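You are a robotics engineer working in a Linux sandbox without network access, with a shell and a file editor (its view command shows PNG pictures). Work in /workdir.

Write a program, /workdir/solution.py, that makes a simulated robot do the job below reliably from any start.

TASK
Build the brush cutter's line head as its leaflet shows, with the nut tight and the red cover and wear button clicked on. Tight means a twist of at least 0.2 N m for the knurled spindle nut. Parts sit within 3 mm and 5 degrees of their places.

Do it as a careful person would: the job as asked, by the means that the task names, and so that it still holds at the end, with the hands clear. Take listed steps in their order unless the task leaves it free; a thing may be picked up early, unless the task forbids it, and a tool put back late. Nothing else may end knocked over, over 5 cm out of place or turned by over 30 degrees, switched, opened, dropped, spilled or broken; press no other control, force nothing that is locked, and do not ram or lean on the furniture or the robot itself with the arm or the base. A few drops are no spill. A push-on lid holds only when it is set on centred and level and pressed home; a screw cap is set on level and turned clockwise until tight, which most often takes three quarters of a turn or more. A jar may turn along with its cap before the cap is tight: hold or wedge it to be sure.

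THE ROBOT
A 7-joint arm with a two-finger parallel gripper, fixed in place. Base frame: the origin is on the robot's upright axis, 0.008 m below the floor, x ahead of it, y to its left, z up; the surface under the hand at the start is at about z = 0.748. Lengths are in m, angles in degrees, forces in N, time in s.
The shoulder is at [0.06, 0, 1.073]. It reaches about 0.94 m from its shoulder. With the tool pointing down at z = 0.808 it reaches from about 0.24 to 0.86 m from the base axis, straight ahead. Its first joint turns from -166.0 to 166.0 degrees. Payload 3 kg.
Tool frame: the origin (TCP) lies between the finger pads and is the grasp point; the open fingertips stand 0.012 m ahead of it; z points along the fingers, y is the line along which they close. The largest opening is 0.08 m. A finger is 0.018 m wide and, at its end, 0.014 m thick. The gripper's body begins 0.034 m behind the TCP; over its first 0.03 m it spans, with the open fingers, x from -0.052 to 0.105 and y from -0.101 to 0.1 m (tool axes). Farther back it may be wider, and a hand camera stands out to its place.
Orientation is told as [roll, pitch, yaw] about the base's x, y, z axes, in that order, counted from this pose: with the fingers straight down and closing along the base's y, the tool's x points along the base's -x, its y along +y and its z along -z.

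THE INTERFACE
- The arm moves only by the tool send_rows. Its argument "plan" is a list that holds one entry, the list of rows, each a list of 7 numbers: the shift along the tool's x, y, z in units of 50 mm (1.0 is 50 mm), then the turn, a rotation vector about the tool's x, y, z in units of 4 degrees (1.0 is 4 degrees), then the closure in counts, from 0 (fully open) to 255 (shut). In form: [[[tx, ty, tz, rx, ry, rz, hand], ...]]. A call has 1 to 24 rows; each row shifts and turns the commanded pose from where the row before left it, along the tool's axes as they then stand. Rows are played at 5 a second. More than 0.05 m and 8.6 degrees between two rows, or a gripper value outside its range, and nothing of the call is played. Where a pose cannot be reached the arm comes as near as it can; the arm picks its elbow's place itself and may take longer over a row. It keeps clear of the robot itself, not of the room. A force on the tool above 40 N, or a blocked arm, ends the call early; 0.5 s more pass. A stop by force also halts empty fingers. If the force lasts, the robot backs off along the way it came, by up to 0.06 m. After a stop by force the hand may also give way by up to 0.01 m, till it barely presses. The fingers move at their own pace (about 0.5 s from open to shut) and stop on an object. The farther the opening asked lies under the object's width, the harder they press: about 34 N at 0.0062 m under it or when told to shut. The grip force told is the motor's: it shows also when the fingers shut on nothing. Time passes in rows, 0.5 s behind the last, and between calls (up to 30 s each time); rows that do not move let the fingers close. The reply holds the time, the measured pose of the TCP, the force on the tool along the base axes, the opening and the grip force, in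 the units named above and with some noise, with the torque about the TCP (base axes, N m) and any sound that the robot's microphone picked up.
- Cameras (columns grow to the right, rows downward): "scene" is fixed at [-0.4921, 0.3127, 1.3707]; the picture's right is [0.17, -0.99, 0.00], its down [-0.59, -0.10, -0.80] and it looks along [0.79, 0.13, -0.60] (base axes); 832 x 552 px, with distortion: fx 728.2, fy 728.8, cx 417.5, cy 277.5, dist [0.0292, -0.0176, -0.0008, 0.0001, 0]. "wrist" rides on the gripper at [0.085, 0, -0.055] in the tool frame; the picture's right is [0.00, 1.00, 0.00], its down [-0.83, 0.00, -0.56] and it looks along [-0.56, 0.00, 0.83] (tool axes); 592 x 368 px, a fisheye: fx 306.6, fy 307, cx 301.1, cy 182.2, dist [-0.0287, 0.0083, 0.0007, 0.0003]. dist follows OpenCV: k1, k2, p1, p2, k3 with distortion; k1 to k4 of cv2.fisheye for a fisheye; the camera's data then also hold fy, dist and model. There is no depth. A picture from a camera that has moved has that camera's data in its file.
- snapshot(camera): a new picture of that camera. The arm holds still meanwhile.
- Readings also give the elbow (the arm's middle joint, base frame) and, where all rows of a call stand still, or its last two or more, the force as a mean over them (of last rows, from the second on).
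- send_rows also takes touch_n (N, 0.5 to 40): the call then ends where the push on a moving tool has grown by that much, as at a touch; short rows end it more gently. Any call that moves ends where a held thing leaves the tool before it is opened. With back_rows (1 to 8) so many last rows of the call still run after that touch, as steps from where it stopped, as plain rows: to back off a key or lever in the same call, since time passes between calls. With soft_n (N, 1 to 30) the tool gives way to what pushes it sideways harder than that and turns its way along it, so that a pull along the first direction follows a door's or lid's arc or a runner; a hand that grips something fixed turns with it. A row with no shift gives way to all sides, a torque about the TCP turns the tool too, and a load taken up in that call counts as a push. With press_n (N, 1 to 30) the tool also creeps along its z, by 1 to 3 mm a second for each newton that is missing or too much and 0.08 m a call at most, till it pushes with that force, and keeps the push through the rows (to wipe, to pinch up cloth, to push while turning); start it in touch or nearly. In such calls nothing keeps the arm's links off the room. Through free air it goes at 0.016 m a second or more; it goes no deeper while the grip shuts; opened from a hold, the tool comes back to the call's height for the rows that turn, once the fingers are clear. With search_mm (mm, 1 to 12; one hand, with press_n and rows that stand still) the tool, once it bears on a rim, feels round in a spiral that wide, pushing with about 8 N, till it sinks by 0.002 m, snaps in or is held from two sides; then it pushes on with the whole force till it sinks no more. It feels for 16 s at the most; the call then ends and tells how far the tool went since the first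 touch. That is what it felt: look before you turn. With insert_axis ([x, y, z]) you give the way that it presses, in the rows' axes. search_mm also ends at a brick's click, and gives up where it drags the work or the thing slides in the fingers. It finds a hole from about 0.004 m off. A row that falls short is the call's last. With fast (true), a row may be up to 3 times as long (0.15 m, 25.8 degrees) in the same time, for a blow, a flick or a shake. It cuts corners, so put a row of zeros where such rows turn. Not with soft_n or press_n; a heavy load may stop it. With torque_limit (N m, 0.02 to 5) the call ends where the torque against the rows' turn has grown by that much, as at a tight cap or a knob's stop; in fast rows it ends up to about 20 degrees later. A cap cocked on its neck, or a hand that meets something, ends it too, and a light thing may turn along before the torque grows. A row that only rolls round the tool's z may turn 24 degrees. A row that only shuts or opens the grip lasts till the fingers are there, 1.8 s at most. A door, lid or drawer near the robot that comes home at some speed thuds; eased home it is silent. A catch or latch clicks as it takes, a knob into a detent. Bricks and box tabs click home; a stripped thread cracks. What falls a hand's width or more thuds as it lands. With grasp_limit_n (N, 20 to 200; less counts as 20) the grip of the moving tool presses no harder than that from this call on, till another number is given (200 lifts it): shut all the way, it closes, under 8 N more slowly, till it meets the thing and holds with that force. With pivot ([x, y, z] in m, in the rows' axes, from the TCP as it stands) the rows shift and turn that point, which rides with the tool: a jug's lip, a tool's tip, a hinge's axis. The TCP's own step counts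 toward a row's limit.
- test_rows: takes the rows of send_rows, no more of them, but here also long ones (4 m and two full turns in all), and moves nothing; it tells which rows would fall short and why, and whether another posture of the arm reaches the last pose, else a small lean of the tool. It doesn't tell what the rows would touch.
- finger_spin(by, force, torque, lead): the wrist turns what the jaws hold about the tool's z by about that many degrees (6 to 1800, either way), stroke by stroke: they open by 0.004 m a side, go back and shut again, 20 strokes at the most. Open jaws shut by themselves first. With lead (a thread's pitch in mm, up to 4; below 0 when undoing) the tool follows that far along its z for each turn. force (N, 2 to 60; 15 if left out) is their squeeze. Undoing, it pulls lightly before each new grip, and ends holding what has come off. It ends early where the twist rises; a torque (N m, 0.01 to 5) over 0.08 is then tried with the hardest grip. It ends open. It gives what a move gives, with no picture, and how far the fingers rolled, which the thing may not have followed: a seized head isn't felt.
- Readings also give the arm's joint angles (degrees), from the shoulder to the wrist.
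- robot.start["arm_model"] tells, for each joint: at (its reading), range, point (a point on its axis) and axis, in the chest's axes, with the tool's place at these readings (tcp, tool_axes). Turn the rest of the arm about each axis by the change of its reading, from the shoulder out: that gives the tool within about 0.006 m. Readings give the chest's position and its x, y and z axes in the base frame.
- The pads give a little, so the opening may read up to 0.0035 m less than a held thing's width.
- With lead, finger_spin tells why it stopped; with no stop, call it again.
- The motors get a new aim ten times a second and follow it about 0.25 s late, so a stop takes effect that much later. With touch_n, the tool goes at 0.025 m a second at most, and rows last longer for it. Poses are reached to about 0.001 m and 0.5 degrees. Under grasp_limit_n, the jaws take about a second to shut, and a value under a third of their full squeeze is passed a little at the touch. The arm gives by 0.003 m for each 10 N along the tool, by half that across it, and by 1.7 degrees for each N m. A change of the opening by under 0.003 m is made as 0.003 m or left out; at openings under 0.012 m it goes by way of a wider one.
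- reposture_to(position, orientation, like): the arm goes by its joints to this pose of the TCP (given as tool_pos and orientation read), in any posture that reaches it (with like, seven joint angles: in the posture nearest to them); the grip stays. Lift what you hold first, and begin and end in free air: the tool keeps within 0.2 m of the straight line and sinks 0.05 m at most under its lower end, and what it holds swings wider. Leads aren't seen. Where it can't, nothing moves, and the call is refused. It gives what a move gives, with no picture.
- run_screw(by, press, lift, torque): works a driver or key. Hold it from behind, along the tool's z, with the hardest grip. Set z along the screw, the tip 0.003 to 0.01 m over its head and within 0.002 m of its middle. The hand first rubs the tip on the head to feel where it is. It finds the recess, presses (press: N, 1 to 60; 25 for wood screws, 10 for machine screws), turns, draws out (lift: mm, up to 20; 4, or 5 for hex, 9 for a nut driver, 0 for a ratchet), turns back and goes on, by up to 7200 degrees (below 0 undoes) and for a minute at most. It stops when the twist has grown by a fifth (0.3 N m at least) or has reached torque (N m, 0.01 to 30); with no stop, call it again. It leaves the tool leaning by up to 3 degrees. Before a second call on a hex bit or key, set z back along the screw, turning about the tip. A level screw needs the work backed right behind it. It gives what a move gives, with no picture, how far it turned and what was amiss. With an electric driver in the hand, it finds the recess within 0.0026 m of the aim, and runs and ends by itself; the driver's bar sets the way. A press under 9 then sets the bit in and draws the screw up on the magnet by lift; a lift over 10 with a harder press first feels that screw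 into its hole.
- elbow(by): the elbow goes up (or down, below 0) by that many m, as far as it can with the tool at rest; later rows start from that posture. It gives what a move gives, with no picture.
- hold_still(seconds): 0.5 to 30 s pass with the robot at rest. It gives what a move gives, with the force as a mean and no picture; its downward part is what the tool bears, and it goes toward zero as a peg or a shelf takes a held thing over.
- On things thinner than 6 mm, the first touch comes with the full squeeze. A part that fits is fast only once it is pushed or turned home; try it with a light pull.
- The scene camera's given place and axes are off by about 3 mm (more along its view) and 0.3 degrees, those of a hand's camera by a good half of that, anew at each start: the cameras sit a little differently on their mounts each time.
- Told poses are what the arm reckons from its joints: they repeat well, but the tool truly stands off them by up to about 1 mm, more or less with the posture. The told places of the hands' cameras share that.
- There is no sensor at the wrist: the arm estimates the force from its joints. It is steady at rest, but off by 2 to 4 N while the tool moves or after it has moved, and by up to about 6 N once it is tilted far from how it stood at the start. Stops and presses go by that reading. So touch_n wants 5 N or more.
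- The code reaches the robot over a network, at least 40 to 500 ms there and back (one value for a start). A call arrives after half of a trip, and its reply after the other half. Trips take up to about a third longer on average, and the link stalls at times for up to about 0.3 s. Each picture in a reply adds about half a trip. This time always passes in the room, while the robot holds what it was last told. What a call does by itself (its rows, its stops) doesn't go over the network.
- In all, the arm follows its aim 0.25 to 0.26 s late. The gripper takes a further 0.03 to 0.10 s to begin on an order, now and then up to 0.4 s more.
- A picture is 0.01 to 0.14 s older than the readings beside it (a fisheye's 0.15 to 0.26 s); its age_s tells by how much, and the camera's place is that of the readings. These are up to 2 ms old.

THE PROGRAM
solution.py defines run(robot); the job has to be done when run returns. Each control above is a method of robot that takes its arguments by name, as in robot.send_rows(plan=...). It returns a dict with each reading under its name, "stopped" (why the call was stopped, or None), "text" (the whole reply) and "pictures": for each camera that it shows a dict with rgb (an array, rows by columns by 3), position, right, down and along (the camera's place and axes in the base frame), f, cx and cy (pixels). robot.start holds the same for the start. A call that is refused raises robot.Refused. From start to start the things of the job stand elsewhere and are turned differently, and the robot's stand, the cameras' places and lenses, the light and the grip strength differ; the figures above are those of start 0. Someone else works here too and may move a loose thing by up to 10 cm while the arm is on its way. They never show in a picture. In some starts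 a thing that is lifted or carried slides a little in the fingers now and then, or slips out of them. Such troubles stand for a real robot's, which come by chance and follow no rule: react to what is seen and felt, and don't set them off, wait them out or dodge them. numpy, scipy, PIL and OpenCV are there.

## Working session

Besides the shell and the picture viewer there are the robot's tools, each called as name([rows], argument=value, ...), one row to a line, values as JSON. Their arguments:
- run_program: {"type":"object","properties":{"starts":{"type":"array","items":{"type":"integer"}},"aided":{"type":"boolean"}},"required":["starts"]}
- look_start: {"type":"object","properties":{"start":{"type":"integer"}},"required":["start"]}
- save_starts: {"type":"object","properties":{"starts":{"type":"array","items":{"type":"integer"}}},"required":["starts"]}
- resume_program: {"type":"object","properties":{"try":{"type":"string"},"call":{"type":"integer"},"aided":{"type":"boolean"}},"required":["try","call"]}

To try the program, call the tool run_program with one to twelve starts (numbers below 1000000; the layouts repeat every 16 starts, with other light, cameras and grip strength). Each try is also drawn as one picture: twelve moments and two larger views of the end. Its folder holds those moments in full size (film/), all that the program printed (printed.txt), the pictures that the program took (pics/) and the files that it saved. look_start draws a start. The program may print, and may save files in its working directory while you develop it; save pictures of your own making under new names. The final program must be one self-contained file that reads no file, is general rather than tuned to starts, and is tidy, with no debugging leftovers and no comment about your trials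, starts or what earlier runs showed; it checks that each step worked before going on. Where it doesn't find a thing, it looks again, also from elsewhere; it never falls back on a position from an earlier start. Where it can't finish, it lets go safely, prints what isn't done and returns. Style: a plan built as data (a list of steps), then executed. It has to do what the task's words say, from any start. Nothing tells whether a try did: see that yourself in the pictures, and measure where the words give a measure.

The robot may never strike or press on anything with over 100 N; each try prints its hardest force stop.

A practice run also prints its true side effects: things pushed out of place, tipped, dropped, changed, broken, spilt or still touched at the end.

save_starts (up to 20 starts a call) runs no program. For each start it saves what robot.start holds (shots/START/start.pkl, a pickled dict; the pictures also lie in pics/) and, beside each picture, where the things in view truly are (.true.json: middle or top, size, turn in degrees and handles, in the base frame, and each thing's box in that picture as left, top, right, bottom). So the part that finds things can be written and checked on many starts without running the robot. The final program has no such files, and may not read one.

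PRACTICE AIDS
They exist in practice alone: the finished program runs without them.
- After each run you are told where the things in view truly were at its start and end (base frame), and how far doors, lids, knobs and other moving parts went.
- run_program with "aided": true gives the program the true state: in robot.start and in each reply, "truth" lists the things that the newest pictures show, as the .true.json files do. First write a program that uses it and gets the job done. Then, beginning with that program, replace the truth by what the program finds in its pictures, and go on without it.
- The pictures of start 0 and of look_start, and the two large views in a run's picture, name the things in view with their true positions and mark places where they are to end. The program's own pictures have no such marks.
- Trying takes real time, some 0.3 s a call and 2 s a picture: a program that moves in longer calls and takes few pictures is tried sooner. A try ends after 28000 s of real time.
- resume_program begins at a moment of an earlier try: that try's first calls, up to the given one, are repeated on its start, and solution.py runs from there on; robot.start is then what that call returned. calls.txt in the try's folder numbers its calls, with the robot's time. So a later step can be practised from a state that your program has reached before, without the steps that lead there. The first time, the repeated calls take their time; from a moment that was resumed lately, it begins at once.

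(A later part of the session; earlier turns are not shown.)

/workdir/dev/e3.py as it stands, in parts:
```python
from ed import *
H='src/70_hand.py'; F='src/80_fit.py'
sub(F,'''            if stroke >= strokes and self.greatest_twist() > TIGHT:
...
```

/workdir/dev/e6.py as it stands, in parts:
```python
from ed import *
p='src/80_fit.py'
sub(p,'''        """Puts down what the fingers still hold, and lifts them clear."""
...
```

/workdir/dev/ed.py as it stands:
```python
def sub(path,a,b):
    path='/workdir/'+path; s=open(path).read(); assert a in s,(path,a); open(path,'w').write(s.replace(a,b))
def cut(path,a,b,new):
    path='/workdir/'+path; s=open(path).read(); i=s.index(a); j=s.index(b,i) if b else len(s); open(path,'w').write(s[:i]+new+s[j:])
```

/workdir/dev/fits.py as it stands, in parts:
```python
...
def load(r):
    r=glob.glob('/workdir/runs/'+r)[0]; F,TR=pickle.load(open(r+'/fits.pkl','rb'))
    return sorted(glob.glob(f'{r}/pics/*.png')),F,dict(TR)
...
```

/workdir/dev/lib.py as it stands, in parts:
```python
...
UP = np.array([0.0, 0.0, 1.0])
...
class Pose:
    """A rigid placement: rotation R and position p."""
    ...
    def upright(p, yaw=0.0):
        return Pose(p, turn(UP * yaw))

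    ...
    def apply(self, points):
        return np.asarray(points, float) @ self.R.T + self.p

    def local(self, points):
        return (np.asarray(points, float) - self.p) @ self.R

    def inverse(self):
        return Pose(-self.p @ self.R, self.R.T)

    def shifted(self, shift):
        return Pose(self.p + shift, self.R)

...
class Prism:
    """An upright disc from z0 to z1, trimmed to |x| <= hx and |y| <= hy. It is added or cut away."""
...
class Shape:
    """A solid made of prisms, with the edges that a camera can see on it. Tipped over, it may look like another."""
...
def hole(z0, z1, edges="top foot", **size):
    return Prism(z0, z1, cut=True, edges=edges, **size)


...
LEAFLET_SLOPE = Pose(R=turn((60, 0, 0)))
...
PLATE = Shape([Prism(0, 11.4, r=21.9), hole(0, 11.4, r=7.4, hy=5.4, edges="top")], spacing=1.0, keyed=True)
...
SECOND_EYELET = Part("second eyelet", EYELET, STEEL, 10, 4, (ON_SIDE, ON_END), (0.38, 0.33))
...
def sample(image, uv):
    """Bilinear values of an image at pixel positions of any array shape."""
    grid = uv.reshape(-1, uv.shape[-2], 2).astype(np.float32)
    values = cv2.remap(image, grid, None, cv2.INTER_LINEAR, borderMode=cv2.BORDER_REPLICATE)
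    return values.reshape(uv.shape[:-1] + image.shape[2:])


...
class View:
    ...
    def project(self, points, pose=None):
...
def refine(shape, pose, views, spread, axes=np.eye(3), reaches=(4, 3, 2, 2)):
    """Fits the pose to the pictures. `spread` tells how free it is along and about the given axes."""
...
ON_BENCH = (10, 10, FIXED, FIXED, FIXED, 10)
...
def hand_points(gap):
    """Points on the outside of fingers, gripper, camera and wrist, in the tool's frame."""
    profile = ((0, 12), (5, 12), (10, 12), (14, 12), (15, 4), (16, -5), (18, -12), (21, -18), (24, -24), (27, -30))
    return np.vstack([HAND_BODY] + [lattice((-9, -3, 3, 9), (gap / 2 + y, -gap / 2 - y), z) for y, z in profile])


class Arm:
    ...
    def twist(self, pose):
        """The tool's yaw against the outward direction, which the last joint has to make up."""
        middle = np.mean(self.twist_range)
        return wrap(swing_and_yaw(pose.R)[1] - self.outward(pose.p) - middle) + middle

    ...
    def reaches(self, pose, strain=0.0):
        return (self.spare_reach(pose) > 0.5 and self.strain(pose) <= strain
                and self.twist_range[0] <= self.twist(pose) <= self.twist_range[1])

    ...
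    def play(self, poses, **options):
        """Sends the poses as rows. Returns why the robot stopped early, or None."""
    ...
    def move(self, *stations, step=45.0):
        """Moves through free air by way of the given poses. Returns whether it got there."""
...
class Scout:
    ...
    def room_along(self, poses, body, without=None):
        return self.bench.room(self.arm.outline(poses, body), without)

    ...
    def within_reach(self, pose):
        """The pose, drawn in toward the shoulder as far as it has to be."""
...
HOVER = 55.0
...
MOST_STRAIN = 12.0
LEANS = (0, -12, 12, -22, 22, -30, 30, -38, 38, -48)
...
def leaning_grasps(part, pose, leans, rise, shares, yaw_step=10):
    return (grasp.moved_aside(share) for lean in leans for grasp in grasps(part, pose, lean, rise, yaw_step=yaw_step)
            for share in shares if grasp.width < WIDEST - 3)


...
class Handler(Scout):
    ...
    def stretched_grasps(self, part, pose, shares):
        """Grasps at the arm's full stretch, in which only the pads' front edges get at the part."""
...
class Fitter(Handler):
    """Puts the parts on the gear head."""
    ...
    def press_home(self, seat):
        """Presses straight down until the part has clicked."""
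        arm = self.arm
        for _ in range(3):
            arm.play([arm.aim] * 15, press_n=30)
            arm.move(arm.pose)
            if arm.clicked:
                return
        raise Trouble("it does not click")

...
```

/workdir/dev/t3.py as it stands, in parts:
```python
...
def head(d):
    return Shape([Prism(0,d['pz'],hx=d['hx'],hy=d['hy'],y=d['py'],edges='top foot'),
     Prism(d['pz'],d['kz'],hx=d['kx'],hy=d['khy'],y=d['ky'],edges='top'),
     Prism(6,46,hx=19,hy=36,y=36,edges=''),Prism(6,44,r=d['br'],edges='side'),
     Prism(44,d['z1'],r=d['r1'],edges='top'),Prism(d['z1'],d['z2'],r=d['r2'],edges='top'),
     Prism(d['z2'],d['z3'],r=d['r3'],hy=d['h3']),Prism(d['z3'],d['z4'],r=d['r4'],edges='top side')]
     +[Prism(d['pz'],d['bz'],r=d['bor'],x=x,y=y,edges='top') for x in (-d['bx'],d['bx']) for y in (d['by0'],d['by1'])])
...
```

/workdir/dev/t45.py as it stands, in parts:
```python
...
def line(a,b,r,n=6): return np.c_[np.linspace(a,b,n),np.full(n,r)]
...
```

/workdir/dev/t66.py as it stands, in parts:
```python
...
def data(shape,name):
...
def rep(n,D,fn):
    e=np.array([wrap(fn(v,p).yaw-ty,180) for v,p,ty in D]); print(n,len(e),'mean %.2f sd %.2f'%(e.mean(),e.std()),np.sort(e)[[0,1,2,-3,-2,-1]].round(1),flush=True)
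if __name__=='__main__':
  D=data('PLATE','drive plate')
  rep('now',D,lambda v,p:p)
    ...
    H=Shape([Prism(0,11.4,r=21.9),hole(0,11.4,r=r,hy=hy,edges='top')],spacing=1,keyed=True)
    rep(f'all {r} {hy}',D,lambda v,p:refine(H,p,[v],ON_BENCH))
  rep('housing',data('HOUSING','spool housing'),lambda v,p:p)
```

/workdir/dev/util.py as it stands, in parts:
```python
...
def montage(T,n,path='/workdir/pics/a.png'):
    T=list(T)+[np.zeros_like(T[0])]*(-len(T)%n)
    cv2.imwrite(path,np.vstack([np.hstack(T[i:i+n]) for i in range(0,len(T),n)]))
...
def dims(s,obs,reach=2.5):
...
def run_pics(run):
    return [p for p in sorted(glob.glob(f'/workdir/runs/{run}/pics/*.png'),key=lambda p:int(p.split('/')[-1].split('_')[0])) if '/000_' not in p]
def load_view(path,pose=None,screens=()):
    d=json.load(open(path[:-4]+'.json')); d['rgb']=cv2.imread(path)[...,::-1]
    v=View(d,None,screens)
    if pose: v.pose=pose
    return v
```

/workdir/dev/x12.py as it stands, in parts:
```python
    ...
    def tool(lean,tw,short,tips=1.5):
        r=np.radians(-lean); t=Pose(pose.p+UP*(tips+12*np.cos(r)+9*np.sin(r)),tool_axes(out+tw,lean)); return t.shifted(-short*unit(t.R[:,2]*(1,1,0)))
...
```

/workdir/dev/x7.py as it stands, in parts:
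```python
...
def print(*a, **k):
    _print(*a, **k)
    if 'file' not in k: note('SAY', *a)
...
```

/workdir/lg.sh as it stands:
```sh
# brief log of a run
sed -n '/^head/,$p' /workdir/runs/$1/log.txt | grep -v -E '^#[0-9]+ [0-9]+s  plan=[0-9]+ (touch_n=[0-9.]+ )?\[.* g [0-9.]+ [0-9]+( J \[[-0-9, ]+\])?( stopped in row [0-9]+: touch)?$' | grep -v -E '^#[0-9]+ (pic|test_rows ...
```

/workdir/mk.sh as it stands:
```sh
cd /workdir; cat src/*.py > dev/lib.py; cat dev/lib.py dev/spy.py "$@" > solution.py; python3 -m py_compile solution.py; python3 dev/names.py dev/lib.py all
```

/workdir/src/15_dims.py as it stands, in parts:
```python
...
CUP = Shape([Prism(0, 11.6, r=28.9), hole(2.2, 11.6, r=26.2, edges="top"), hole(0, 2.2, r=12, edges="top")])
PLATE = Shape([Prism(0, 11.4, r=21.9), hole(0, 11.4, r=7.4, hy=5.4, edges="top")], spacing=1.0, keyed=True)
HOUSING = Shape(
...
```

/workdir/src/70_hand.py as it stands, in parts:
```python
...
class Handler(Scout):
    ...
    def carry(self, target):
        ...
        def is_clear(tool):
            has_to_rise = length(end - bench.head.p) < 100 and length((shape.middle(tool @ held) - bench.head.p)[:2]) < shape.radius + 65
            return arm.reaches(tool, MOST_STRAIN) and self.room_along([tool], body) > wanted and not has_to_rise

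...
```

```bash
cd /workdir/dev && cat > t67.py <<'E'
from t66 import *
D=data('PLATE','drive plate')
dims(PLATE,[(p,v) for v,p,_ in D])
for r,hy in ((7.4,5.2),(7.4,5.1),(7.4,5.0),(7.2,5.1),(7.6,5.1),(7.2,4.9)):
    H=Shape([Prism(0,11.4,r=21.9),hole(0,11.4,r=r,hy=hy,edges='top')],spacing=1,keyed=True)
    rep(f'all {r} {hy}',D,lambda v,p:refine(H,p,[v],ON_BENCH))
E
timeout 550 python3 t67.py
```

```text
   prism 0 foot z=0 r=21.9 hx=0.0 hy=0.0: dr,dx,dy,dz [-0.38  0.    0.   -0.36] n 5369 w 0.95 mad 0.24
   prism 0 top  z=11.4 r=21.9 hx=0.0 hy=0.0: dr,dx,dy,dz [ 0.02  0.    0.   -0.22] n 12784 w 0.95 mad 0.19
   prism 0 side z=None r=21.9 hx=0.0 hy=0.0: dr,dx,dy,dz [-0.12  0.    0.    0.  ] n 1880 w 0.96 mad 0.33
   prism 1 top  z=11.4 r=7.4 hx=0.0 hy=5.4: dr,dx,dy,dz [-0.03  0.   -0.18  0.04] n 3948 w 0.98 mad 0.19
all 7.4 5.2 94 mean -0.54 sd 0.93 [-2.9 -2.6 -2.5  1.4  1.6  1.8]
all 7.4 5.1 94 mean -0.58 sd 0.96 [-3.  -2.4 -2.2  1.6  1.8  2.7]
all 7.4 5.0 94 mean -0.68 sd 1.16 [-4.1 -3.2 -2.7  1.8  2.1  3.6]
all 7.2 5.1 94 mean -0.53 sd 0.91 [-2.6 -2.3 -2.1  1.4  1.7  2.5]
all 7.6 5.1 94 mean -0.68 sd 1.06 [-3.  -2.9 -2.8  1.9  2.1  2.5]
all 7.2 4.9 94 mean -0.43 sd 1.40 [-3.2 -3.  -2.4  4.2  4.3  6. ]
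```

```bash
cd /workdir/dev; python3 - <<'E'
from ed import *
sub('src/15_dims.py','r=7.4, hy=5.4','r=7.3, hy=5.2')
sub('src/70_hand.py','shape.radius + 65','shape.radius + 85')
E
cd ..; sh mk.sh dev/x7.py
```

```text
unused local seat in press_home
```

run_program(starts=[121919,111,102,122,393040,113,120,2007,2009,431180,683707,177106], aided=true)

```text
start 121919: the program ran to its end; ended at 711 s after 418 calls; force stops 0; side effects: none; picture: runs/083_start121919/film.png
truly, at the start (base frame, m): grass cup middle [0.563, 0.302, 0.741], turned -138.0 degrees; drive plate middle [0.487, 0.279, 0.741], turned 126.0 degrees; spool housing middle [0.514, 0.468, 0.753], turned -20.0 degrees; line eyelet middle [0.615, 0.169, 0.745], turned 53.0 degrees; line eyelet middle [0.563, 0.605, 0.745], turned -68.0 degrees; bump spring middle [0.799, 0.152, 0.746], turned -29.0 degrees; wound line spool middle [0.764, 0.253, 0.754], turned 44.0 degrees; bump knob middle [0.462, 0.356, 0.749], turned -122.0 degrees; knurled spindle nut middle [0.329, 0.428, 0.746], turned -21.0 degrees; spool cover middle [0.738, 0.057, 0.745], turned 60.0 degrees; wear button middle [0.593, 0.395, 0.743], turned -72.0 degrees
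truly, at the end (base frame, m): spool housing middle [0.654, 0.34, 0.818], turned -48.0 degrees; line eyelet middle [0.625, 0.374, 0.826], turned 132.0 degrees; line eyelet middle [0.683, 0.308, 0.826], turned -49.0 degrees; bump knob middle [0.654, 0.341, 0.846], turned -129.0 degrees; spool cover middle [0.654, 0.34, 0.84], turned 93.0 degrees; wear button middle [0.654, 0.341, 0.862], turned 11.0 degrees; line head leaflet middle [0.827, 0.496, 0.868], turned -39.0 degrees
Trying to fit the grass cup: it slipped out of the fingers.
Trying to fit the spool cover: it slipped out of the fingers.
The line head is built.

start 111: the program ran to its end; ended at 856 s after 428 calls; force stops 2, the hardest at 40 N; side effects: none; picture: runs/083_start111/film.png
truly, at the start (base frame, m): grass cup middle [0.563, 0.302, 0.751], turned -138.0 degrees; drive plate middle [0.487, 0.279, 0.751], turned 126.0 degrees; spool housing middle [0.514, 0.468, 0.763], turned -20.0 degrees; line eyelet middle [0.615, 0.169, 0.755], turned 53.0 degrees; line eyelet middle [0.563, 0.605, 0.755], turned -68.0 degrees; bump spring middle [0.799, 0.151, 0.756], turned -29.0 degrees; wound line spool middle [0.764, 0.253, 0.764], turned 44.0 degrees; bump knob middle [0.462, 0.356, 0.759], turned -122.0 degrees; knurled spindle nut middle [0.329, 0.428, 0.756], turned -21.0 degrees; spool cover middle [0.738, 0.057, 0.755], turned 60.0 degrees; wear button middle [0.593, 0.395, 0.753], turned -72.0 degrees
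truly, at the end (base frame, m): spool housing middle [0.654, 0.34, 0.828], turned -47.0 degrees; line eyelet middle [0.625, 0.373, 0.836], turned 133.0 degrees; bump knob middle [0.655, 0.341, 0.856], turned -130.0 degrees; spool cover middle [0.654, 0.34, 0.85], turned 92.0 degrees; wear button middle [0.655, 0.341, 0.871], turned 31.0 degrees; line head leaflet middle [0.827, 0.496, 0.878], turned -39.0 degrees
Trying to fit the drive plate: the fingers did not get round it.
Trying to keep the wear button in reach: it slipped out of the fingers.
Trying to fit the wear button: the arm met something on its way.
The line head is built.

start 102: the program ran to its end; ended at 756 s after 444 calls; force stops 0; side effects: none; picture: runs/083_start102/film.png
truly, at the start (base frame, m): grass cup middle [0.455, 0.18, 0.738], turned -143.0 degrees; drive plate middle [0.416, 0.334, 0.738], turned -23.0 degrees; spool housing middle [0.481, 0.438, 0.75], turned -162.0 degrees; line eyelet middle [0.752, 0.313, 0.742], turned -114.0 degrees; line eyelet middle [0.312, 0.395, 0.742], turned -73.0 degrees; bump spring middle [0.524, 0.145, 0.743], turned 103.0 degrees; wound line spool middle [0.747, 0.166, 0.751], turned 137.0 degrees; bump knob middle [0.568, 0.094, 0.746], turned -38.0 degrees; knurled spindle nut middle [0.568, 0.376, 0.743], turned -171.0 degrees; spool cover middle [0.78, 0.024, 0.742], turned -149.0 degrees; wear button middle [0.498, 0.261, 0.74], turned -36.0 degrees
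truly, at the end (base frame, m): spool housing middle [0.602, 0.265, 0.815], turned 132.0 degrees; line eyelet middle [0.572, 0.298, 0.823], turned -49.0 degrees; bump knob middle [0.602, 0.266, 0.843], turned -19.0 degrees; spool cover middle [0.602, 0.265, 0.837], turned -129.0 degrees; wear button middle [0.602, 0.266, 0.859], turned -46.0 degrees; line head leaflet middle [0.797, 0.476, 0.865], turned -55.0 degrees
Trying to fit the grass cup: it slipped out of the fingers.
Trying to fit the spool cover: the fingers did not get round it.
The line head is built.

start 122: the program ran to its end; ended at 927 s after 482 calls; force stops 0; side effects: none; picture: runs/083_start122/film.png
truly, at the start (base frame, m): grass cup middle [0.438, 0.259, 0.75], turned 97.0 degrees; drive plate middle [0.328, 0.269, 0.75], turned 130.0 degrees; spool housing middle [0.414, 0.427, 0.762], turned -78.0 degrees; line eyelet middle [0.317, 0.466, 0.753], turned 125.0 degrees; line eyelet middle [0.205, 0.282, 0.753], turned -172.0 degrees; bump spring middle [0.548, 0.356, 0.754], turned 65.0 degrees; wound line spool middle [0.5, 0.074, 0.763], turned 142.0 degrees; bump knob middle [0.645, 0.07, 0.758], turned -49.0 degrees; knurled spindle nut middle [0.365, 0.212, 0.755], turned -168.0 degrees; spool cover middle [0.778, 0.03, 0.754], turned 150.0 degrees; wear button middle [0.619, 0.157, 0.751], turned -146.0 degrees
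truly, at the end (base frame, m): spool housing middle [0.525, 0.226, 0.827], turned -46.0 degrees; line eyelet middle [0.556, 0.193, 0.834], turned 133.0 degrees; line eyelet middle [0.495, 0.258, 0.834], turned 133.0 degrees; bump knob middle [0.526, 0.225, 0.854], turned -34.0 degrees; spool cover middle [0.525, 0.226, 0.849], turned -175.0 degrees; wear button middle [0.526, 0.225, 0.87], turned 129.0 degrees; line head leaflet middle [0.757, 0.38, 0.876], turned -39.0 degrees
Trying to keep the bump spring in reach: it slipped out of the fingers.
Trying to fit the bump spring: it slipped out of the fingers.
Trying to fit the line spool: it slipped out of the fingers.
The line head is built.

start 393040: the program ran to its end; ended at 713 s after 412 calls; force stops 0; side effects: none; picture: runs/083_start393040/film.png
truly, at the start (base frame, m): grass cup middle [0.237, 0.379, 0.74], turned 17.0 degrees; drive plate middle [-0.03, 0.656, 0.74], turned 68.0 degrees; spool housing middle [0.019, 0.451, 0.752], turned 132.0 degrees; line eyelet middle [0.388, 0.59, 0.744], turned 94.0 degrees; line eyelet middle [0.095, 0.751, 0.744], turned -101.0 degrees; bump spring middle [0.432, 0.426, 0.745], turned -51.0 degrees; wound line spool middle [0.354, 0.468, 0.753], turned -177.0 degrees; bump knob middle [0.53, 0.341, 0.748], turned 105.0 degrees; knurled spindle nut middle [0.146, 0.406, 0.745], turned -153.0 degrees; spool cover middle [0.499, 0.516, 0.744], turned -31.0 degrees; wear button middle [0.098, 0.597, 0.742], turned -59.0 degrees
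truly, at the end (base frame, m): spool housing middle [0.24, 0.51, 0.817], turned 172.0 degrees; line eyelet middle [0.197, 0.516, 0.825], turned -8.0 degrees; line eyelet middle [0.284, 0.504, 0.825], turned -8.0 degrees; bump knob middle [0.24, 0.511, 0.845], turned 138.0 degrees; spool cover middle [0.24, 0.51, 0.84], turned -7.0 degrees; wear button middle [0.24, 0.511, 0.861], turned -76.0 degrees; line head leaflet middle [0.344, 0.768, 0.867], turned -5.0 degrees
truly, parts that move: door lever turns from 0 (shut) to 40 (open) degrees: -0 at the start, -0 to -0 on the way, -0 at the end
The line head is built.

start 113: the program ran to its end; ended at 829 s after 473 calls; force stops 0; side effects: none; picture: runs/083_start113/film.png
truly, at the start (base frame, m): grass cup middle [0.359, 0.21, 0.747], turned 140.0 degrees; drive plate middle [0.312, 0.525, 0.747], turned 10.0 degrees; spool housing middle [0.448, 0.438, 0.759], turned -27.0 degrees; line eyelet middle [0.38, 0.509, 0.751], turned -26.0 degrees; line eyelet middle [0.474, 0.187, 0.751], turned -139.0 degrees; bump spring middle [0.548, 0.022, 0.752], turned 152.0 degrees; wound line spool middle [0.599, 0.132, 0.76], turned -33.0 degrees; bump knob middle [0.688, 0.032, 0.755], turned 11.0 degrees; knurled spindle nut middle [0.254, 0.298, 0.752], turned 54.0 degrees; spool cover middle [0.775, 0.141, 0.751], turned -144.0 degrees; wear button middle [0.553, 0.407, 0.749], turned -36.0 degrees
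truly, at the end (base frame, m): spool housing middle [0.497, 0.278, 0.824], turned -42.0 degrees; line eyelet middle [0.464, 0.308, 0.832], turned 138.0 degrees; bump knob middle [0.497, 0.279, 0.852], turned 39.0 degrees; spool cover middle [0.497, 0.278, 0.847], turned -125.0 degrees; wear button middle [0.497, 0.279, 0.868], turned -38.0 degrees; line head leaflet middle [0.682, 0.485, 0.874], turned -40.0 degrees
Trying to fit the grass cup: it slipped out of the fingers.
Trying to fit the line spool: it slipped out of the fingers.
Trying to fit the spool cover: it slipped out of the fingers.
The line head is built.

start 120: the program ran to its end; ended at 764 s after 433 calls; force stops 0; side effects: none; picture: runs/083_start120/film.png
truly, at the start (base frame, m): grass cup middle [0.096, 0.552, 0.745], turned -94.0 degrees; drive plate middle [0.007, 0.37, 0.745], turned 83.0 degrees; spool housing middle [0.12, 0.428, 0.757], turned -5.0 degrees; line eyelet middle [0.344, 0.658, 0.748], turned 19.0 degrees; line eyelet middle [0.016, 0.629, 0.748], turned 66.0 degrees; bump spring middle [0.412, 0.6, 0.749], turned 53.0 degrees; wound line spool middle [0.513, 0.353, 0.758], turned -54.0 degrees; bump knob middle [0.202, 0.58, 0.753], turned 86.0 degrees; knurled spindle nut middle [0.478, 0.569, 0.75], turned -117.0 degrees; spool cover middle [0.353, 0.386, 0.749], turned -170.0 degrees; wear button middle [0.472, 0.452, 0.746], turned 95.0 degrees
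truly, at the end (base frame, m): spool housing middle [0.305, 0.52, 0.822], turned -5.0 degrees; line eyelet middle [0.261, 0.524, 0.829], turned -5.0 degrees; line eyelet middle [0.349, 0.516, 0.829], turned -5.0 degrees; bump knob middle [0.305, 0.52, 0.849], turned 142.0 degrees; spool cover middle [0.305, 0.52, 0.844], turned -166.0 degrees; wear button middle [0.305, 0.52, 0.865], turned 105.0 degrees; line head leaflet middle [0.357, 0.797, 0.871], turned -10.0 degrees
Trying to fit the drive plate: it slipped out of the fingers.
Trying to fit the second eyelet: the fingers did not get hold of it.
The line head is built.

start 2007: the program ran to its end; ended at 723 s after 389 calls; force stops 0; side effects: none; picture: runs/083_start2007/film.png
truly, at the start (base frame, m): grass cup middle [0.236, 0.441, 0.75], turned -87.0 degrees; drive plate middle [0.408, 0.353, 0.75], turned 54.0 degrees; spool housing middle [0.392, 0.535, 0.762], turned -57.0 degrees; line eyelet middle [0.286, 0.49, 0.754], turned 169.0 degrees; line eyelet middle [0.572, 0.274, 0.754], turned -164.0 degrees; bump spring middle [0.445, 0.428, 0.755], turned -139.0 degrees; wound line spool middle [0.686, 0.169, 0.763], turned 161.0 degrees; bump knob middle [0.654, 0.293, 0.758], turned -34.0 degrees; knurled spindle nut middle [0.479, 0.596, 0.755], turned -113.0 degrees; spool cover middle [0.792, 0.235, 0.754], turned -30.0 degrees; wear button middle [0.703, 0.374, 0.752], turned 103.0 degrees
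truly, at the end (base frame, m): spool housing middle [0.553, 0.387, 0.827], turned -42.0 degrees; line eyelet middle [0.52, 0.417, 0.835], turned 138.0 degrees; bump knob middle [0.554, 0.388, 0.855], turned -3.0 degrees; spool cover middle [0.553, 0.387, 0.849], turned -2.0 degrees; wear button middle [0.554, 0.388, 0.871], turned -45.0 degrees; line head leaflet middle [0.726, 0.58, 0.877], turned -39.0 degrees
Trying to fit the spool cover: it slipped out of the fingers.
The line head is built.

start 2009: the program ran to its end; ended at 1406 s after 643 calls; force stops 0; side effects: none; picture: runs/083_start2009/film.png
truly, at the start (base frame, m): grass cup middle [0.393, 0.398, 0.743], turned -129.0 degrees; drive plate middle [0.092, 0.62, 0.742], turned -52.0 degrees; spool housing middle [0.091, 0.477, 0.754], turned -35.0 degrees; line eyelet middle [-0.008, 0.409, 0.746], turned -35.0 degrees; line eyelet middle [0.115, 0.765, 0.746], turned 153.0 degrees; bump spring middle [0.202, 0.464, 0.747], turned -48.0 degrees; wound line spool middle [0.431, 0.525, 0.756], turned 154.0 degrees; bump knob middle [0.267, 0.466, 0.75], turned -81.0 degrees; knurled spindle nut middle [0.192, 0.533, 0.748], turned 87.0 degrees; spool cover middle [0.57, 0.571, 0.747], turned 168.0 degrees; wear button middle [0.492, 0.415, 0.744], turned 62.0 degrees
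truly, at the end (base frame, m): spool housing middle [0.295, 0.578, 0.82], turned -4.0 degrees; line eyelet middle [0.251, 0.582, 0.827], turned -5.0 degrees; line eyelet middle [0.34, 0.575, 0.827], turned -5.0 degrees; bump knob middle [0.295, 0.578, 0.847], turned -85.0 degrees; spool cover middle [0.295, 0.578, 0.842], turned -176.0 degrees; wear button middle [0.295, 0.578, 0.863], turned 89.0 degrees; line head leaflet middle [0.389, 0.817, 0.869], turned -6.0 degrees
Trying to fit the grass cup: it slipped out of the fingers.
Trying to keep the second eyelet in reach: it is nowhere to be seen.
Trying to keep the second eyelet in reach: the fingers cannot get at it.
Trying to fit the spindle nut: it slipped out of the fingers.
Trying to fit the first eyelet: it slipped out of the fingers.
The line head is built.

start 431180: the program ran to its end; ended at 876 s after 502 calls; force stops 0; side effects: none; picture: runs/083_start431180/film.png
truly, at the start (base frame, m): grass cup middle [0.642, 0.193, 0.742], turned -175.0 degrees; drive plate middle [0.622, 0.463, 0.742], turned 57.0 degrees; spool housing middle [0.43, 0.491, 0.754], turned -36.0 degrees; line eyelet middle [0.401, 0.356, 0.746], turned 152.0 degrees; line eyelet middle [0.292, 0.382, 0.746], turned -53.0 degrees; bump spring middle [0.559, 0.085, 0.747], turned -128.0 degrees; wound line spool middle [0.49, 0.36, 0.755], turned -67.0 degrees; bump knob middle [0.469, 0.226, 0.75], turned 125.0 degrees; knurled spindle nut middle [0.591, 0.603, 0.747], turned 23.0 degrees; spool cover middle [0.762, 0.112, 0.746], turned 112.0 degrees; wear button middle [0.685, -0.015, 0.744], turned 122.0 degrees
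truly, at the end (base frame, m): spool housing middle [0.613, 0.313, 0.819], turned -47.0 degrees; line eyelet middle [0.643, 0.281, 0.827], turned 133.0 degrees; line eyelet middle [0.583, 0.345, 0.827], turned -47.0 degrees; bump knob middle [0.614, 0.313, 0.847], turned 128.0 degrees; spool cover middle [0.613, 0.313, 0.841], turned 135.0 degrees; wear button middle [0.614, 0.313, 0.863], turned 125.0 degrees; line head leaflet middle [0.85, 0.47, 0.869], turned -46.0 degrees
Trying to fit the grass cup: it slipped out of the fingers.
Trying to fit the drive plate: it slipped out of the fingers.
Trying to fit the bump spring: it slipped out of the fingers.
Trying to fit the line spool: it slipped out of the fingers.
The line head is built.

start 683707: the program ran to its end; ended at 806 s after 434 calls; force stops 0; side effects: none; picture: runs/083_start683707/film.png
truly, at the start (base frame, m): grass cup middle [0.126, 0.637, 0.74], turned -66.0 degrees; drive plate middle [-0.015, 0.721, 0.74], turned -175.0 degrees; spool housing middle [0.093, 0.477, 0.752], turned -26.0 degrees; line eyelet middle [0.239, 0.461, 0.744], turned -93.0 degrees; line eyelet middle [0.044, 0.771, 0.744], turned 128.0 degrees; bump spring middle [0.37, 0.498, 0.745], turned -51.0 degrees; wound line spool middle [0.452, 0.627, 0.753], turned 119.0 degrees; bump knob middle [0.405, 0.39, 0.748], turned -128.0 degrees; knurled spindle nut middle [0.083, 0.38, 0.745], turned 27.0 degrees; spool cover middle [0.525, 0.5, 0.744], turned -173.0 degrees; wear button middle [0.325, 0.409, 0.742], turned 124.0 degrees
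truly, at the end (base frame, m): spool housing middle [0.258, 0.529, 0.817], turned 0.0 degrees; line eyelet middle [0.214, 0.53, 0.825], turned -180.0 degrees; bump knob middle [0.258, 0.53, 0.845], turned -108.0 degrees; spool cover middle [0.258, 0.529, 0.839], turned -153.0 degrees; wear button middle [0.258, 0.53, 0.861], turned 124.0 degrees; line head leaflet middle [0.295, 0.808, 0.867], turned -2.0 degrees
Trying to fit the drive plate: it slipped out of the fingers.
The line head is built.

start 177106: the program ran to its end; ended at 789 s after 442 calls; force stops 0; side effects: none; picture: runs/083_start177106/film.png
truly, at the start (base frame, m): grass cup middle [0.35, 0.378, 0.738], turned 124.0 degrees; drive plate middle [0.121, 0.699, 0.738], turned 139.0 degrees; spool housing middle [0.049, 0.5, 0.75], turned -21.0 degrees; line eyelet middle [0.167, 0.621, 0.741], turned 43.0 degrees; line eyelet middle [0.158, 0.491, 0.741], turned 3.0 degrees; bump spring middle [0.465, 0.534, 0.742], turned -39.0 degrees; wound line spool middle [0.355, 0.491, 0.751], turned -135.0 degrees; bump knob middle [0.232, 0.489, 0.746], turned 21.0 degrees; knurled spindle nut middle [0.263, 0.415, 0.743], turned -14.0 degrees; spool cover middle [0.62, 0.584, 0.742], turned 160.0 degrees; wear button middle [0.509, 0.467, 0.739], turned 28.0 degrees
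truly, at the end (base frame, m): spool housing middle [0.327, 0.578, 0.815], turned -1.0 degrees; line eyelet middle [0.282, 0.58, 0.822], turned -1.0 degrees; line eyelet middle [0.37, 0.578, 0.822], turned -1.0 degrees; bump knob middle [0.327, 0.579, 0.842], turned 19.0 degrees; spool cover middle [0.327, 0.578, 0.837], turned 179.0 degrees; wear button middle [0.327, 0.579, 0.858], turned 47.0 degrees; line head leaflet middle [0.408, 0.812, 0.864], turned -8.0 degrees
Trying to fit the grass cup: it slipped out of the fingers.
Trying to fit the second eyelet: the fingers did not get hold of it.
The line head is built.
```

```bash
cd /workdir; python3 dev/sum.py 083 | sed 's/!it slipped out of the!/SLIP/g; s/ pic [0-9]*//g'; grep -B7 -A6 "passed its limit" runs/083_start111/log.txt | cut -c1-190 | sed 's/ J \[[-0-9, ]*\]//'; sh lg.sh 083_start2009 | sed -n '/INSPECT drive plate/,/TAKE spool housing/p' | cut -c1-130
```

```text
102: cup SLIP S U:cup[ -29. -168. 6.] tilt 0 cup pla eye hou nut T0.32 eye eye spr slid-1.6 p8 spo kno cov !the fingers did not ge! cov S U:cov[259. 31. 10.] tilt 0 cov but
111: cup pla !the fingers did not ge! FORCE#75 pla S U:pla[ -19. -149. 6.] tilt 0 pla but/l12 SLIP S U:but[-239. -119. 8.] tilt 0 hou nut T0.36 eye eye spr spo kno cov but FORCE#399 !the arm met something! but
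113: cup SLIP S U:cup[ -57. -143. 6.] tilt 0 cup pla eye hou p2 nut T0.34 eye eye slid2.8 p9 spr p2 spo SLIP S U:spo[171. -23. 19.] tilt 0 spo kno cov SLIP S U:cov[198. 40. 10.] tilt 0 cov but
120: cup pla SLIP S U:pla[-273. -137. 7.] tilt 0 pla eye hou nut T0.40 eye eye !the fingers did not ge! eye S U:eye[-249. 10. 10.] tilt 0 eye spr spo kno cov but
122: cup pla spr SLIP S U:spr[151. 59. 12.] tilt 90 spr/t90/l33 hou nut T0.39 eye eye spr S U:spr[181. 160. 11.] tilt 0 spr/l12 spr SLIP S U:spr[95. 68. 11.] tilt 0 spr spo SLIP S U:spo[ 25. -101. 20.] tilt 0 spo kno slid-1.2 cov but
2007: cup pla hou nut T0.32 eye p4 eye spr spo kno cov SLIP S U:cov[233. 16. 10.] tilt 0 cov but
2009: cup SLIP S U:cup[ 79. -133. 7.] tilt 0 U:eye[-160. 234. 9.] tilt 0 cup pla S !it is nowhere to be se! S eye/l-38 S U:eye[-173. 262. 9.] tilt 0 !the fingers cannot get! eye/l-42 hou nut SLIP S U:nut[-100. -42. 12.] tilt 0 nut T0.42 eye SLIP S U:eye[-72. 9. 9.] tilt 90 eye/t90/l-30 eye/t90/l-30 S U:eye[-72. 9. 9.] tilt 90 eye/t90/l-30 eye/t90/l33 eye p2 eye spr spo kno cov but
121919: cup slid6.8 SLIP cup pla but/l12 hou nut T0.39 eye eye spr spo kno cov SLIP S U:cov[ 267. -132. 10.] tilt 0 cov but
177106: cup SLIP S U:cup[ 26. -200. 7.] tilt 0 cup pla spo cov/l12 hou nut T0.40 eye eye !the fingers did not ge! eye S U:eye[-247. -69. 10.] tilt 0 eye p4 spr spo kno cov but
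393040: cup pla eye eye/l38 hou p3 nut T0.37 eye eye spr spo kno cov but
431180: cup SLIP S U:cup[ 69. -94. 6.] tilt 0 cup pla SLIP S U:pla[-82. 28. 6.] tilt 0 pla nut/l12 hou nut T0.45 eye eye spr SLIP S U:spr[200. 117. 11.] tilt 0 spr/l12 spr spo SLIP S U:spo[-118. -57. 19.] tilt 0 spo kno cov but
683707: cup pla SLIP S U:pla[-262. 149. 6.] tilt 0 pla eye/l12 hou nut T0.35 eye slid1.6 p7 eye spr spo kno cov but
#70 test_rows every row is in reach
TAKE drive plate [ -68. -165.   -0.] tilt 0 lean 0 twist 20 w 44 cost 9
#71 169s  plan=14 [485.6, 278.3, 816.9] [0.0, -0.1, 53.3] F [-0.3, -0.3, 0.9] Tz 0.17 g 59.8 0
#72 pic 27
#73 171s  plan=2 [486.7, 279.7, 817.2] [-0.1, -0.1, 56.1] F [-0.1, 0.0, 0.9] Tz 0.03 g 59.8 0
#74 175s  plan=19 touch_n=8 [486.6, 279.2, 770.0] [-0.2, 0.0, 55.9] F [1.2, -0.2, -0.6] Tz 0.06 g 59.8 0 stopped in row 19: touch
SAY Trying to fit the drive plate: the fingers did not get round it.
#75 177s  plan=2 [486.8, 279.6, 769.5] [-0.1, -0.1, 56.0] F [0.7, -0.4, 0.4] Tz 0.09 g 59.8 0 stopped in row 2: the force on the tool passed its limit at 40 
#76 178s  plan=1 [486.5, 279.6, 769.8] [-0.1, -0.1, 56.0] F [0.6, -0.1, 0.4] Tz 0.06 g 65.8 0
#77 180s  plan=4 [486.5, 279.1, 814.5] [0.0, -0.1, 56.0] F [-0.6, -0.6, 1.1] Tz -0.11 g 65.8 0
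#78 test_rows every row is in reach
TAKE drive plate [ -69. -165.   -0.] tilt 0 lean 0 twist -47 w 44 cost 14
#79 184s  plan=13 [486.5, 279.7, 817.7] [-0.1, -0.3, -14.2] F [-1.1, -0.1, 0.6] Tz -0.04 g 59.8 0
#80 pic 28
--
#393 793s  plan=10 touch_n=6.0 [655.1, 341.3, 882.4] [0.0, 0.0, 32.8] F [0.7, -0.3, 1.7] Tz 0.15 g 32.5 37 stopped in row 10: touch
  over 2.3 [0.18 0.87]
#394 794s  plan=1 [654.6, 341.1, 882.1] [0.0, 0.0, 32.8] F [0.9, -0.1, 0.9] Tz 0.01 g 40.6 0
#395 795s  plan=3 [654.5, 341.2, 904.4] [0.0, 0.0, 32.8] F [0.6, 0.7, -0.2] Tz -0.06 g 40.6 0
#396 797s  plan=1 [654.4, 341.2, 904.4] [0.0, 0.0, 32.8] F [0.6, 0.7, -0.2] Tz -0.05 g 0.0 24
#397 800s  plan=14 touch_n=6.0 [654.3, 341.3, 892.7] [0.0, 0.0, 32.8] F [-0.3, -0.1, 1.2] Tz 0.1 g 0.0 24 stopped in row 12: touch
#398 804s  plan=15 press_n=30 [654.2, 341.0, 891.4] [-0.1, -0.2, 32.9] F [-10.6, -6.2, 29.2] Tz 0.25 g 0.0 24 heard: snap
#399 804s  plan=2 [655.0, 341.0, 891.5] [-0.1, -0.1, 32.9] F [-1.8, -0.3, 4.1] Tz 0.02 g 0.0 0 stopped in row 1: the force on the tool passed its limit at 40 N
SAY Trying to fit the wear button: the arm met something on its way.
#400 806s  plan=2 [655.0, 341.0, 891.5] [0.0, -0.2, 32.9] F [-1.7, -0.2, 4.3] Tz 0.02 g 0.0 1
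#401 807s  plan=1 [655.0, 340.9, 891.5] [0.0, -0.2, 32.9] F [0.4, 0.6, 1.0] Tz 0.02 g 6.0 0
#402 809s  plan=4 [654.9, 341.6, 935.5] [0.0, -0.2, 32.9] F [0.2, -0.7, 1.2] Tz -0.05 g 6.0 0
#403 812s  plan=9 [654.5, 342.3, 940.2] [-0.1, -0.1, 75.0] F [-1.1, -0.5, 1.0] Tz 0.01 g 80.0 0
#404 pic 91
INSPECT drive plate 0.90 [-0.16 -0.29  0.36] 2.7 true (array([-0.2,  0.3,  0.8]), 0)
SEARCH second eyelet
EXAMINE second eyelet 58 [ 348. -237.    8.] -0.19 tilt 0
EXAMINE second eyelet 60 [ 382. -107.    5.] -0.27 tilt 90
EXAMINE second eyelet 62 [ 379. -134.    5.] 0.03 tilt 0
EXAMINE second eyelet 64 [394.  -9.   5.] 0.22 tilt 90
EXAMINE second eyelet 66 [398.  26.   5.] 0.24 tilt 90
EXAMINE second eyelet 68 [-336.  -58.    5.] 0.14 tilt 90
SAY Trying to keep the second eyelet in reach: it is nowhere to be seen.
SEARCH second eyelet
EXAMINE second eyelet 76 [ 381. -133.    5.] -0.13 tilt 90
EXAMINE second eyelet 78 [ 379. -111.    5.] -0.18 tilt 0
EXAMINE second eyelet 80 [-160.  244.    5.] 0.55 tilt 0
TAKE second eyelet [-160.  233.   -0.] tilt 0 lean -38 twist 124 w 16 cost 237
  bias 82 0.36 [-6.96  0.94 11.02 -0.   -0.04  0.  ] true [ 4.6 -0.7  3.2] 1
SEARCH second eyelet
  UNKNOWN line eyelet [-173.  262.    9.] tilt 0 pic 85
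EXAMINE second eyelet 87 [-172.  260.    9.] 0.67 tilt 0
SAY Trying to keep the second eyelet in reach: the fingers cannot get at it.
EXAMINE wear button 95 [ 207. -151.    7.] 0.69 tilt 0
EXAMINE bump spring 97 [ -85. -121.   10.] 0.54 tilt 0
EXAMINE first eyelet 99 [-291. -189.    9.] 0.61 tilt 0
EXAMINE second eyelet 101 [-172.  259.    9.] 0.67 tilt 0
TAKE second eyelet [-173.  261.   -0.] tilt 0 lean -42 twist 116 w 13 cost 240
  bias 103 0.68 [ 0.85  0.47 -3.04  0.    0.08 -0.  ] true [-1.2 -0.6 -1.4] 1
TAKE spool housing [-197. -114.    0.] tilt 0 lean 0 twist -75 w 4 cost 12
```

```bash
cd /workdir/dev; python3 - <<'E'
from ed import *
sub('src/80_fit.py','''            arm.move(arm.pose)
''','''            arm.play([arm.pose] * 2)
''')
E
cd ..; sh mk.sh dev/x7.py; cd dev; cat > t68.py <<'E'
from util import *
import lib
class R:
    start=pickle.load(open('/workdir/shots/11/start.pkl','rb'))
    def test_rows(s,plan): return {'text':''}
f=Fitter(R()); b=f.bench; arm=f.arm
F,_=pickle.load(open(f'/workdir/runs/080_start141867/fits.pkl','rb'))
h=[x for x in F if x['shape']=='GEAR_HEAD'][-1]; l=[x for x in F if x['shape']=='LEAFLET'][-1]
b.head=Pose(h['p'],h['R']); b.leaflet=Pose(l['p'],l['R']); print(b.head.local(b.leaflet.p),b.leaflet.yaw-b.head.yaw)
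pose=Pose.upright((20,860,b.level),129); part=SECOND_EYELET; b.loose={part:pose}
for wall in (380,390,400):
  lib.WALL_BEHIND=wall; out=[]
  for shares in ((-1,-.5,0,.5,1),):
    for nm,G in (('l',leaning_grasps(part,pose,LEANS,4,shares)),('s',f.stretched_grasps(part,pose,shares))):
        for g in G:
            way=[g.tool,g.tool.shifted(20*UP),f.within_reach(g.tool.shifted(HOVER*UP))]
            if all(arm.reaches(p,MOST_STRAIN) for p in way):
                hp=hand_points(min(g.width+2*g.aside+6,80))
                out.append((round(f.room_along(way,hp,part),1),round(f.room_along(way[:2],hp,part),1),nm,g.lean,round(arm.twist(g.tool)),round(g.aside),float(g.short)))
  print(wall,len(out),sorted(out)[::-1][:4])
E
timeout 500 python3 t68.py
```

```text
unused local seat in press_home
[ 32.47 180.16   5.05] -2.5509761009350207
380 843 [(1.1, 1.1, 's', -42, 152, 31, 0.0), (0.2, 0.2, 'l', -48, 155, 30, 0.0), (0.1, 0.1, 's', -40, 152, 31, 0.0), (0.0, 0.0, 's', -36, 145, 31, 10.5)]
390 843 [(8.8, 8.8, 's', -36, 145, 31, 10.5), (8.2, 8.2, 's', -38, 145, 31, 8.0), (7.7, 7.7, 's', -40, 145, 31, 5.5), (6.9, 6.9, 's', -42, 146, 31, 3.0)]
400 843 [(13.2, 13.2, 's', -40, 142, 31, 11.0), (12.9, 12.9, 's', -42, 142, 31, 9.0), (10.1, 10.1, 's', -40, 120, 16, 10.5), (9.7, 9.7, 's', -42, 120, 16, 8.5)]
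```

```bash
cd /workdir/dev; cat > t69.py <<'E'
from util import *
import os
I={}
for r in sorted(glob.glob('/workdir/runs/0[3-8]*'))[::-1]:
    s=int(r.split('start')[1])%16
    if s in I or not os.path.exists(r+'/fits.pkl'): continue
    F,_=pickle.load(open(r+'/fits.pkl','rb'))
    h=[x for x in F if x['shape']=='GEAR_HEAD']; l=[x for x in F if x['shape']=='LEAFLET' and len(x['views'])==6]
    if not h or not l: continue
    H=Pose(h[-1]['p'],h[-1]['R']); L=Pose(l[0]['p'],l[0]['R']); P=run_pics(r.split('/')[-1])
    k,vp,vR=l[0]['views'][0]; v=load_view(P[k-1],Pose(vp,vR))
    x,y=np.meshgrid(np.arange(-400,-100),np.arange(500,250,-1))
    im=sample(v.rgb,v.project(H.apply(np.stack([x,y,0*x],-1))))[...,::-1].copy()
    for yy in (380,400,420,440): cv2.line(im,(0,500-yy),(40,500-yy),(0,0,255),1); cv2.line(im,(150,500-yy),(160,500-yy),(0,0,255),1)
    rear=H.local((L@LEAFLET_SLOPE.inverse()).apply([(-210,195,0),(210,195,0)]))[:,1].max()
    cv2.putText(im,'%d rear %d'%(s,rear),(3,240),0,.5,(0,0,255),1); I[s]=im
montage([I[k] for k in sorted(I)],4)
E
python3 t69.py
```

```text
(no output)
```

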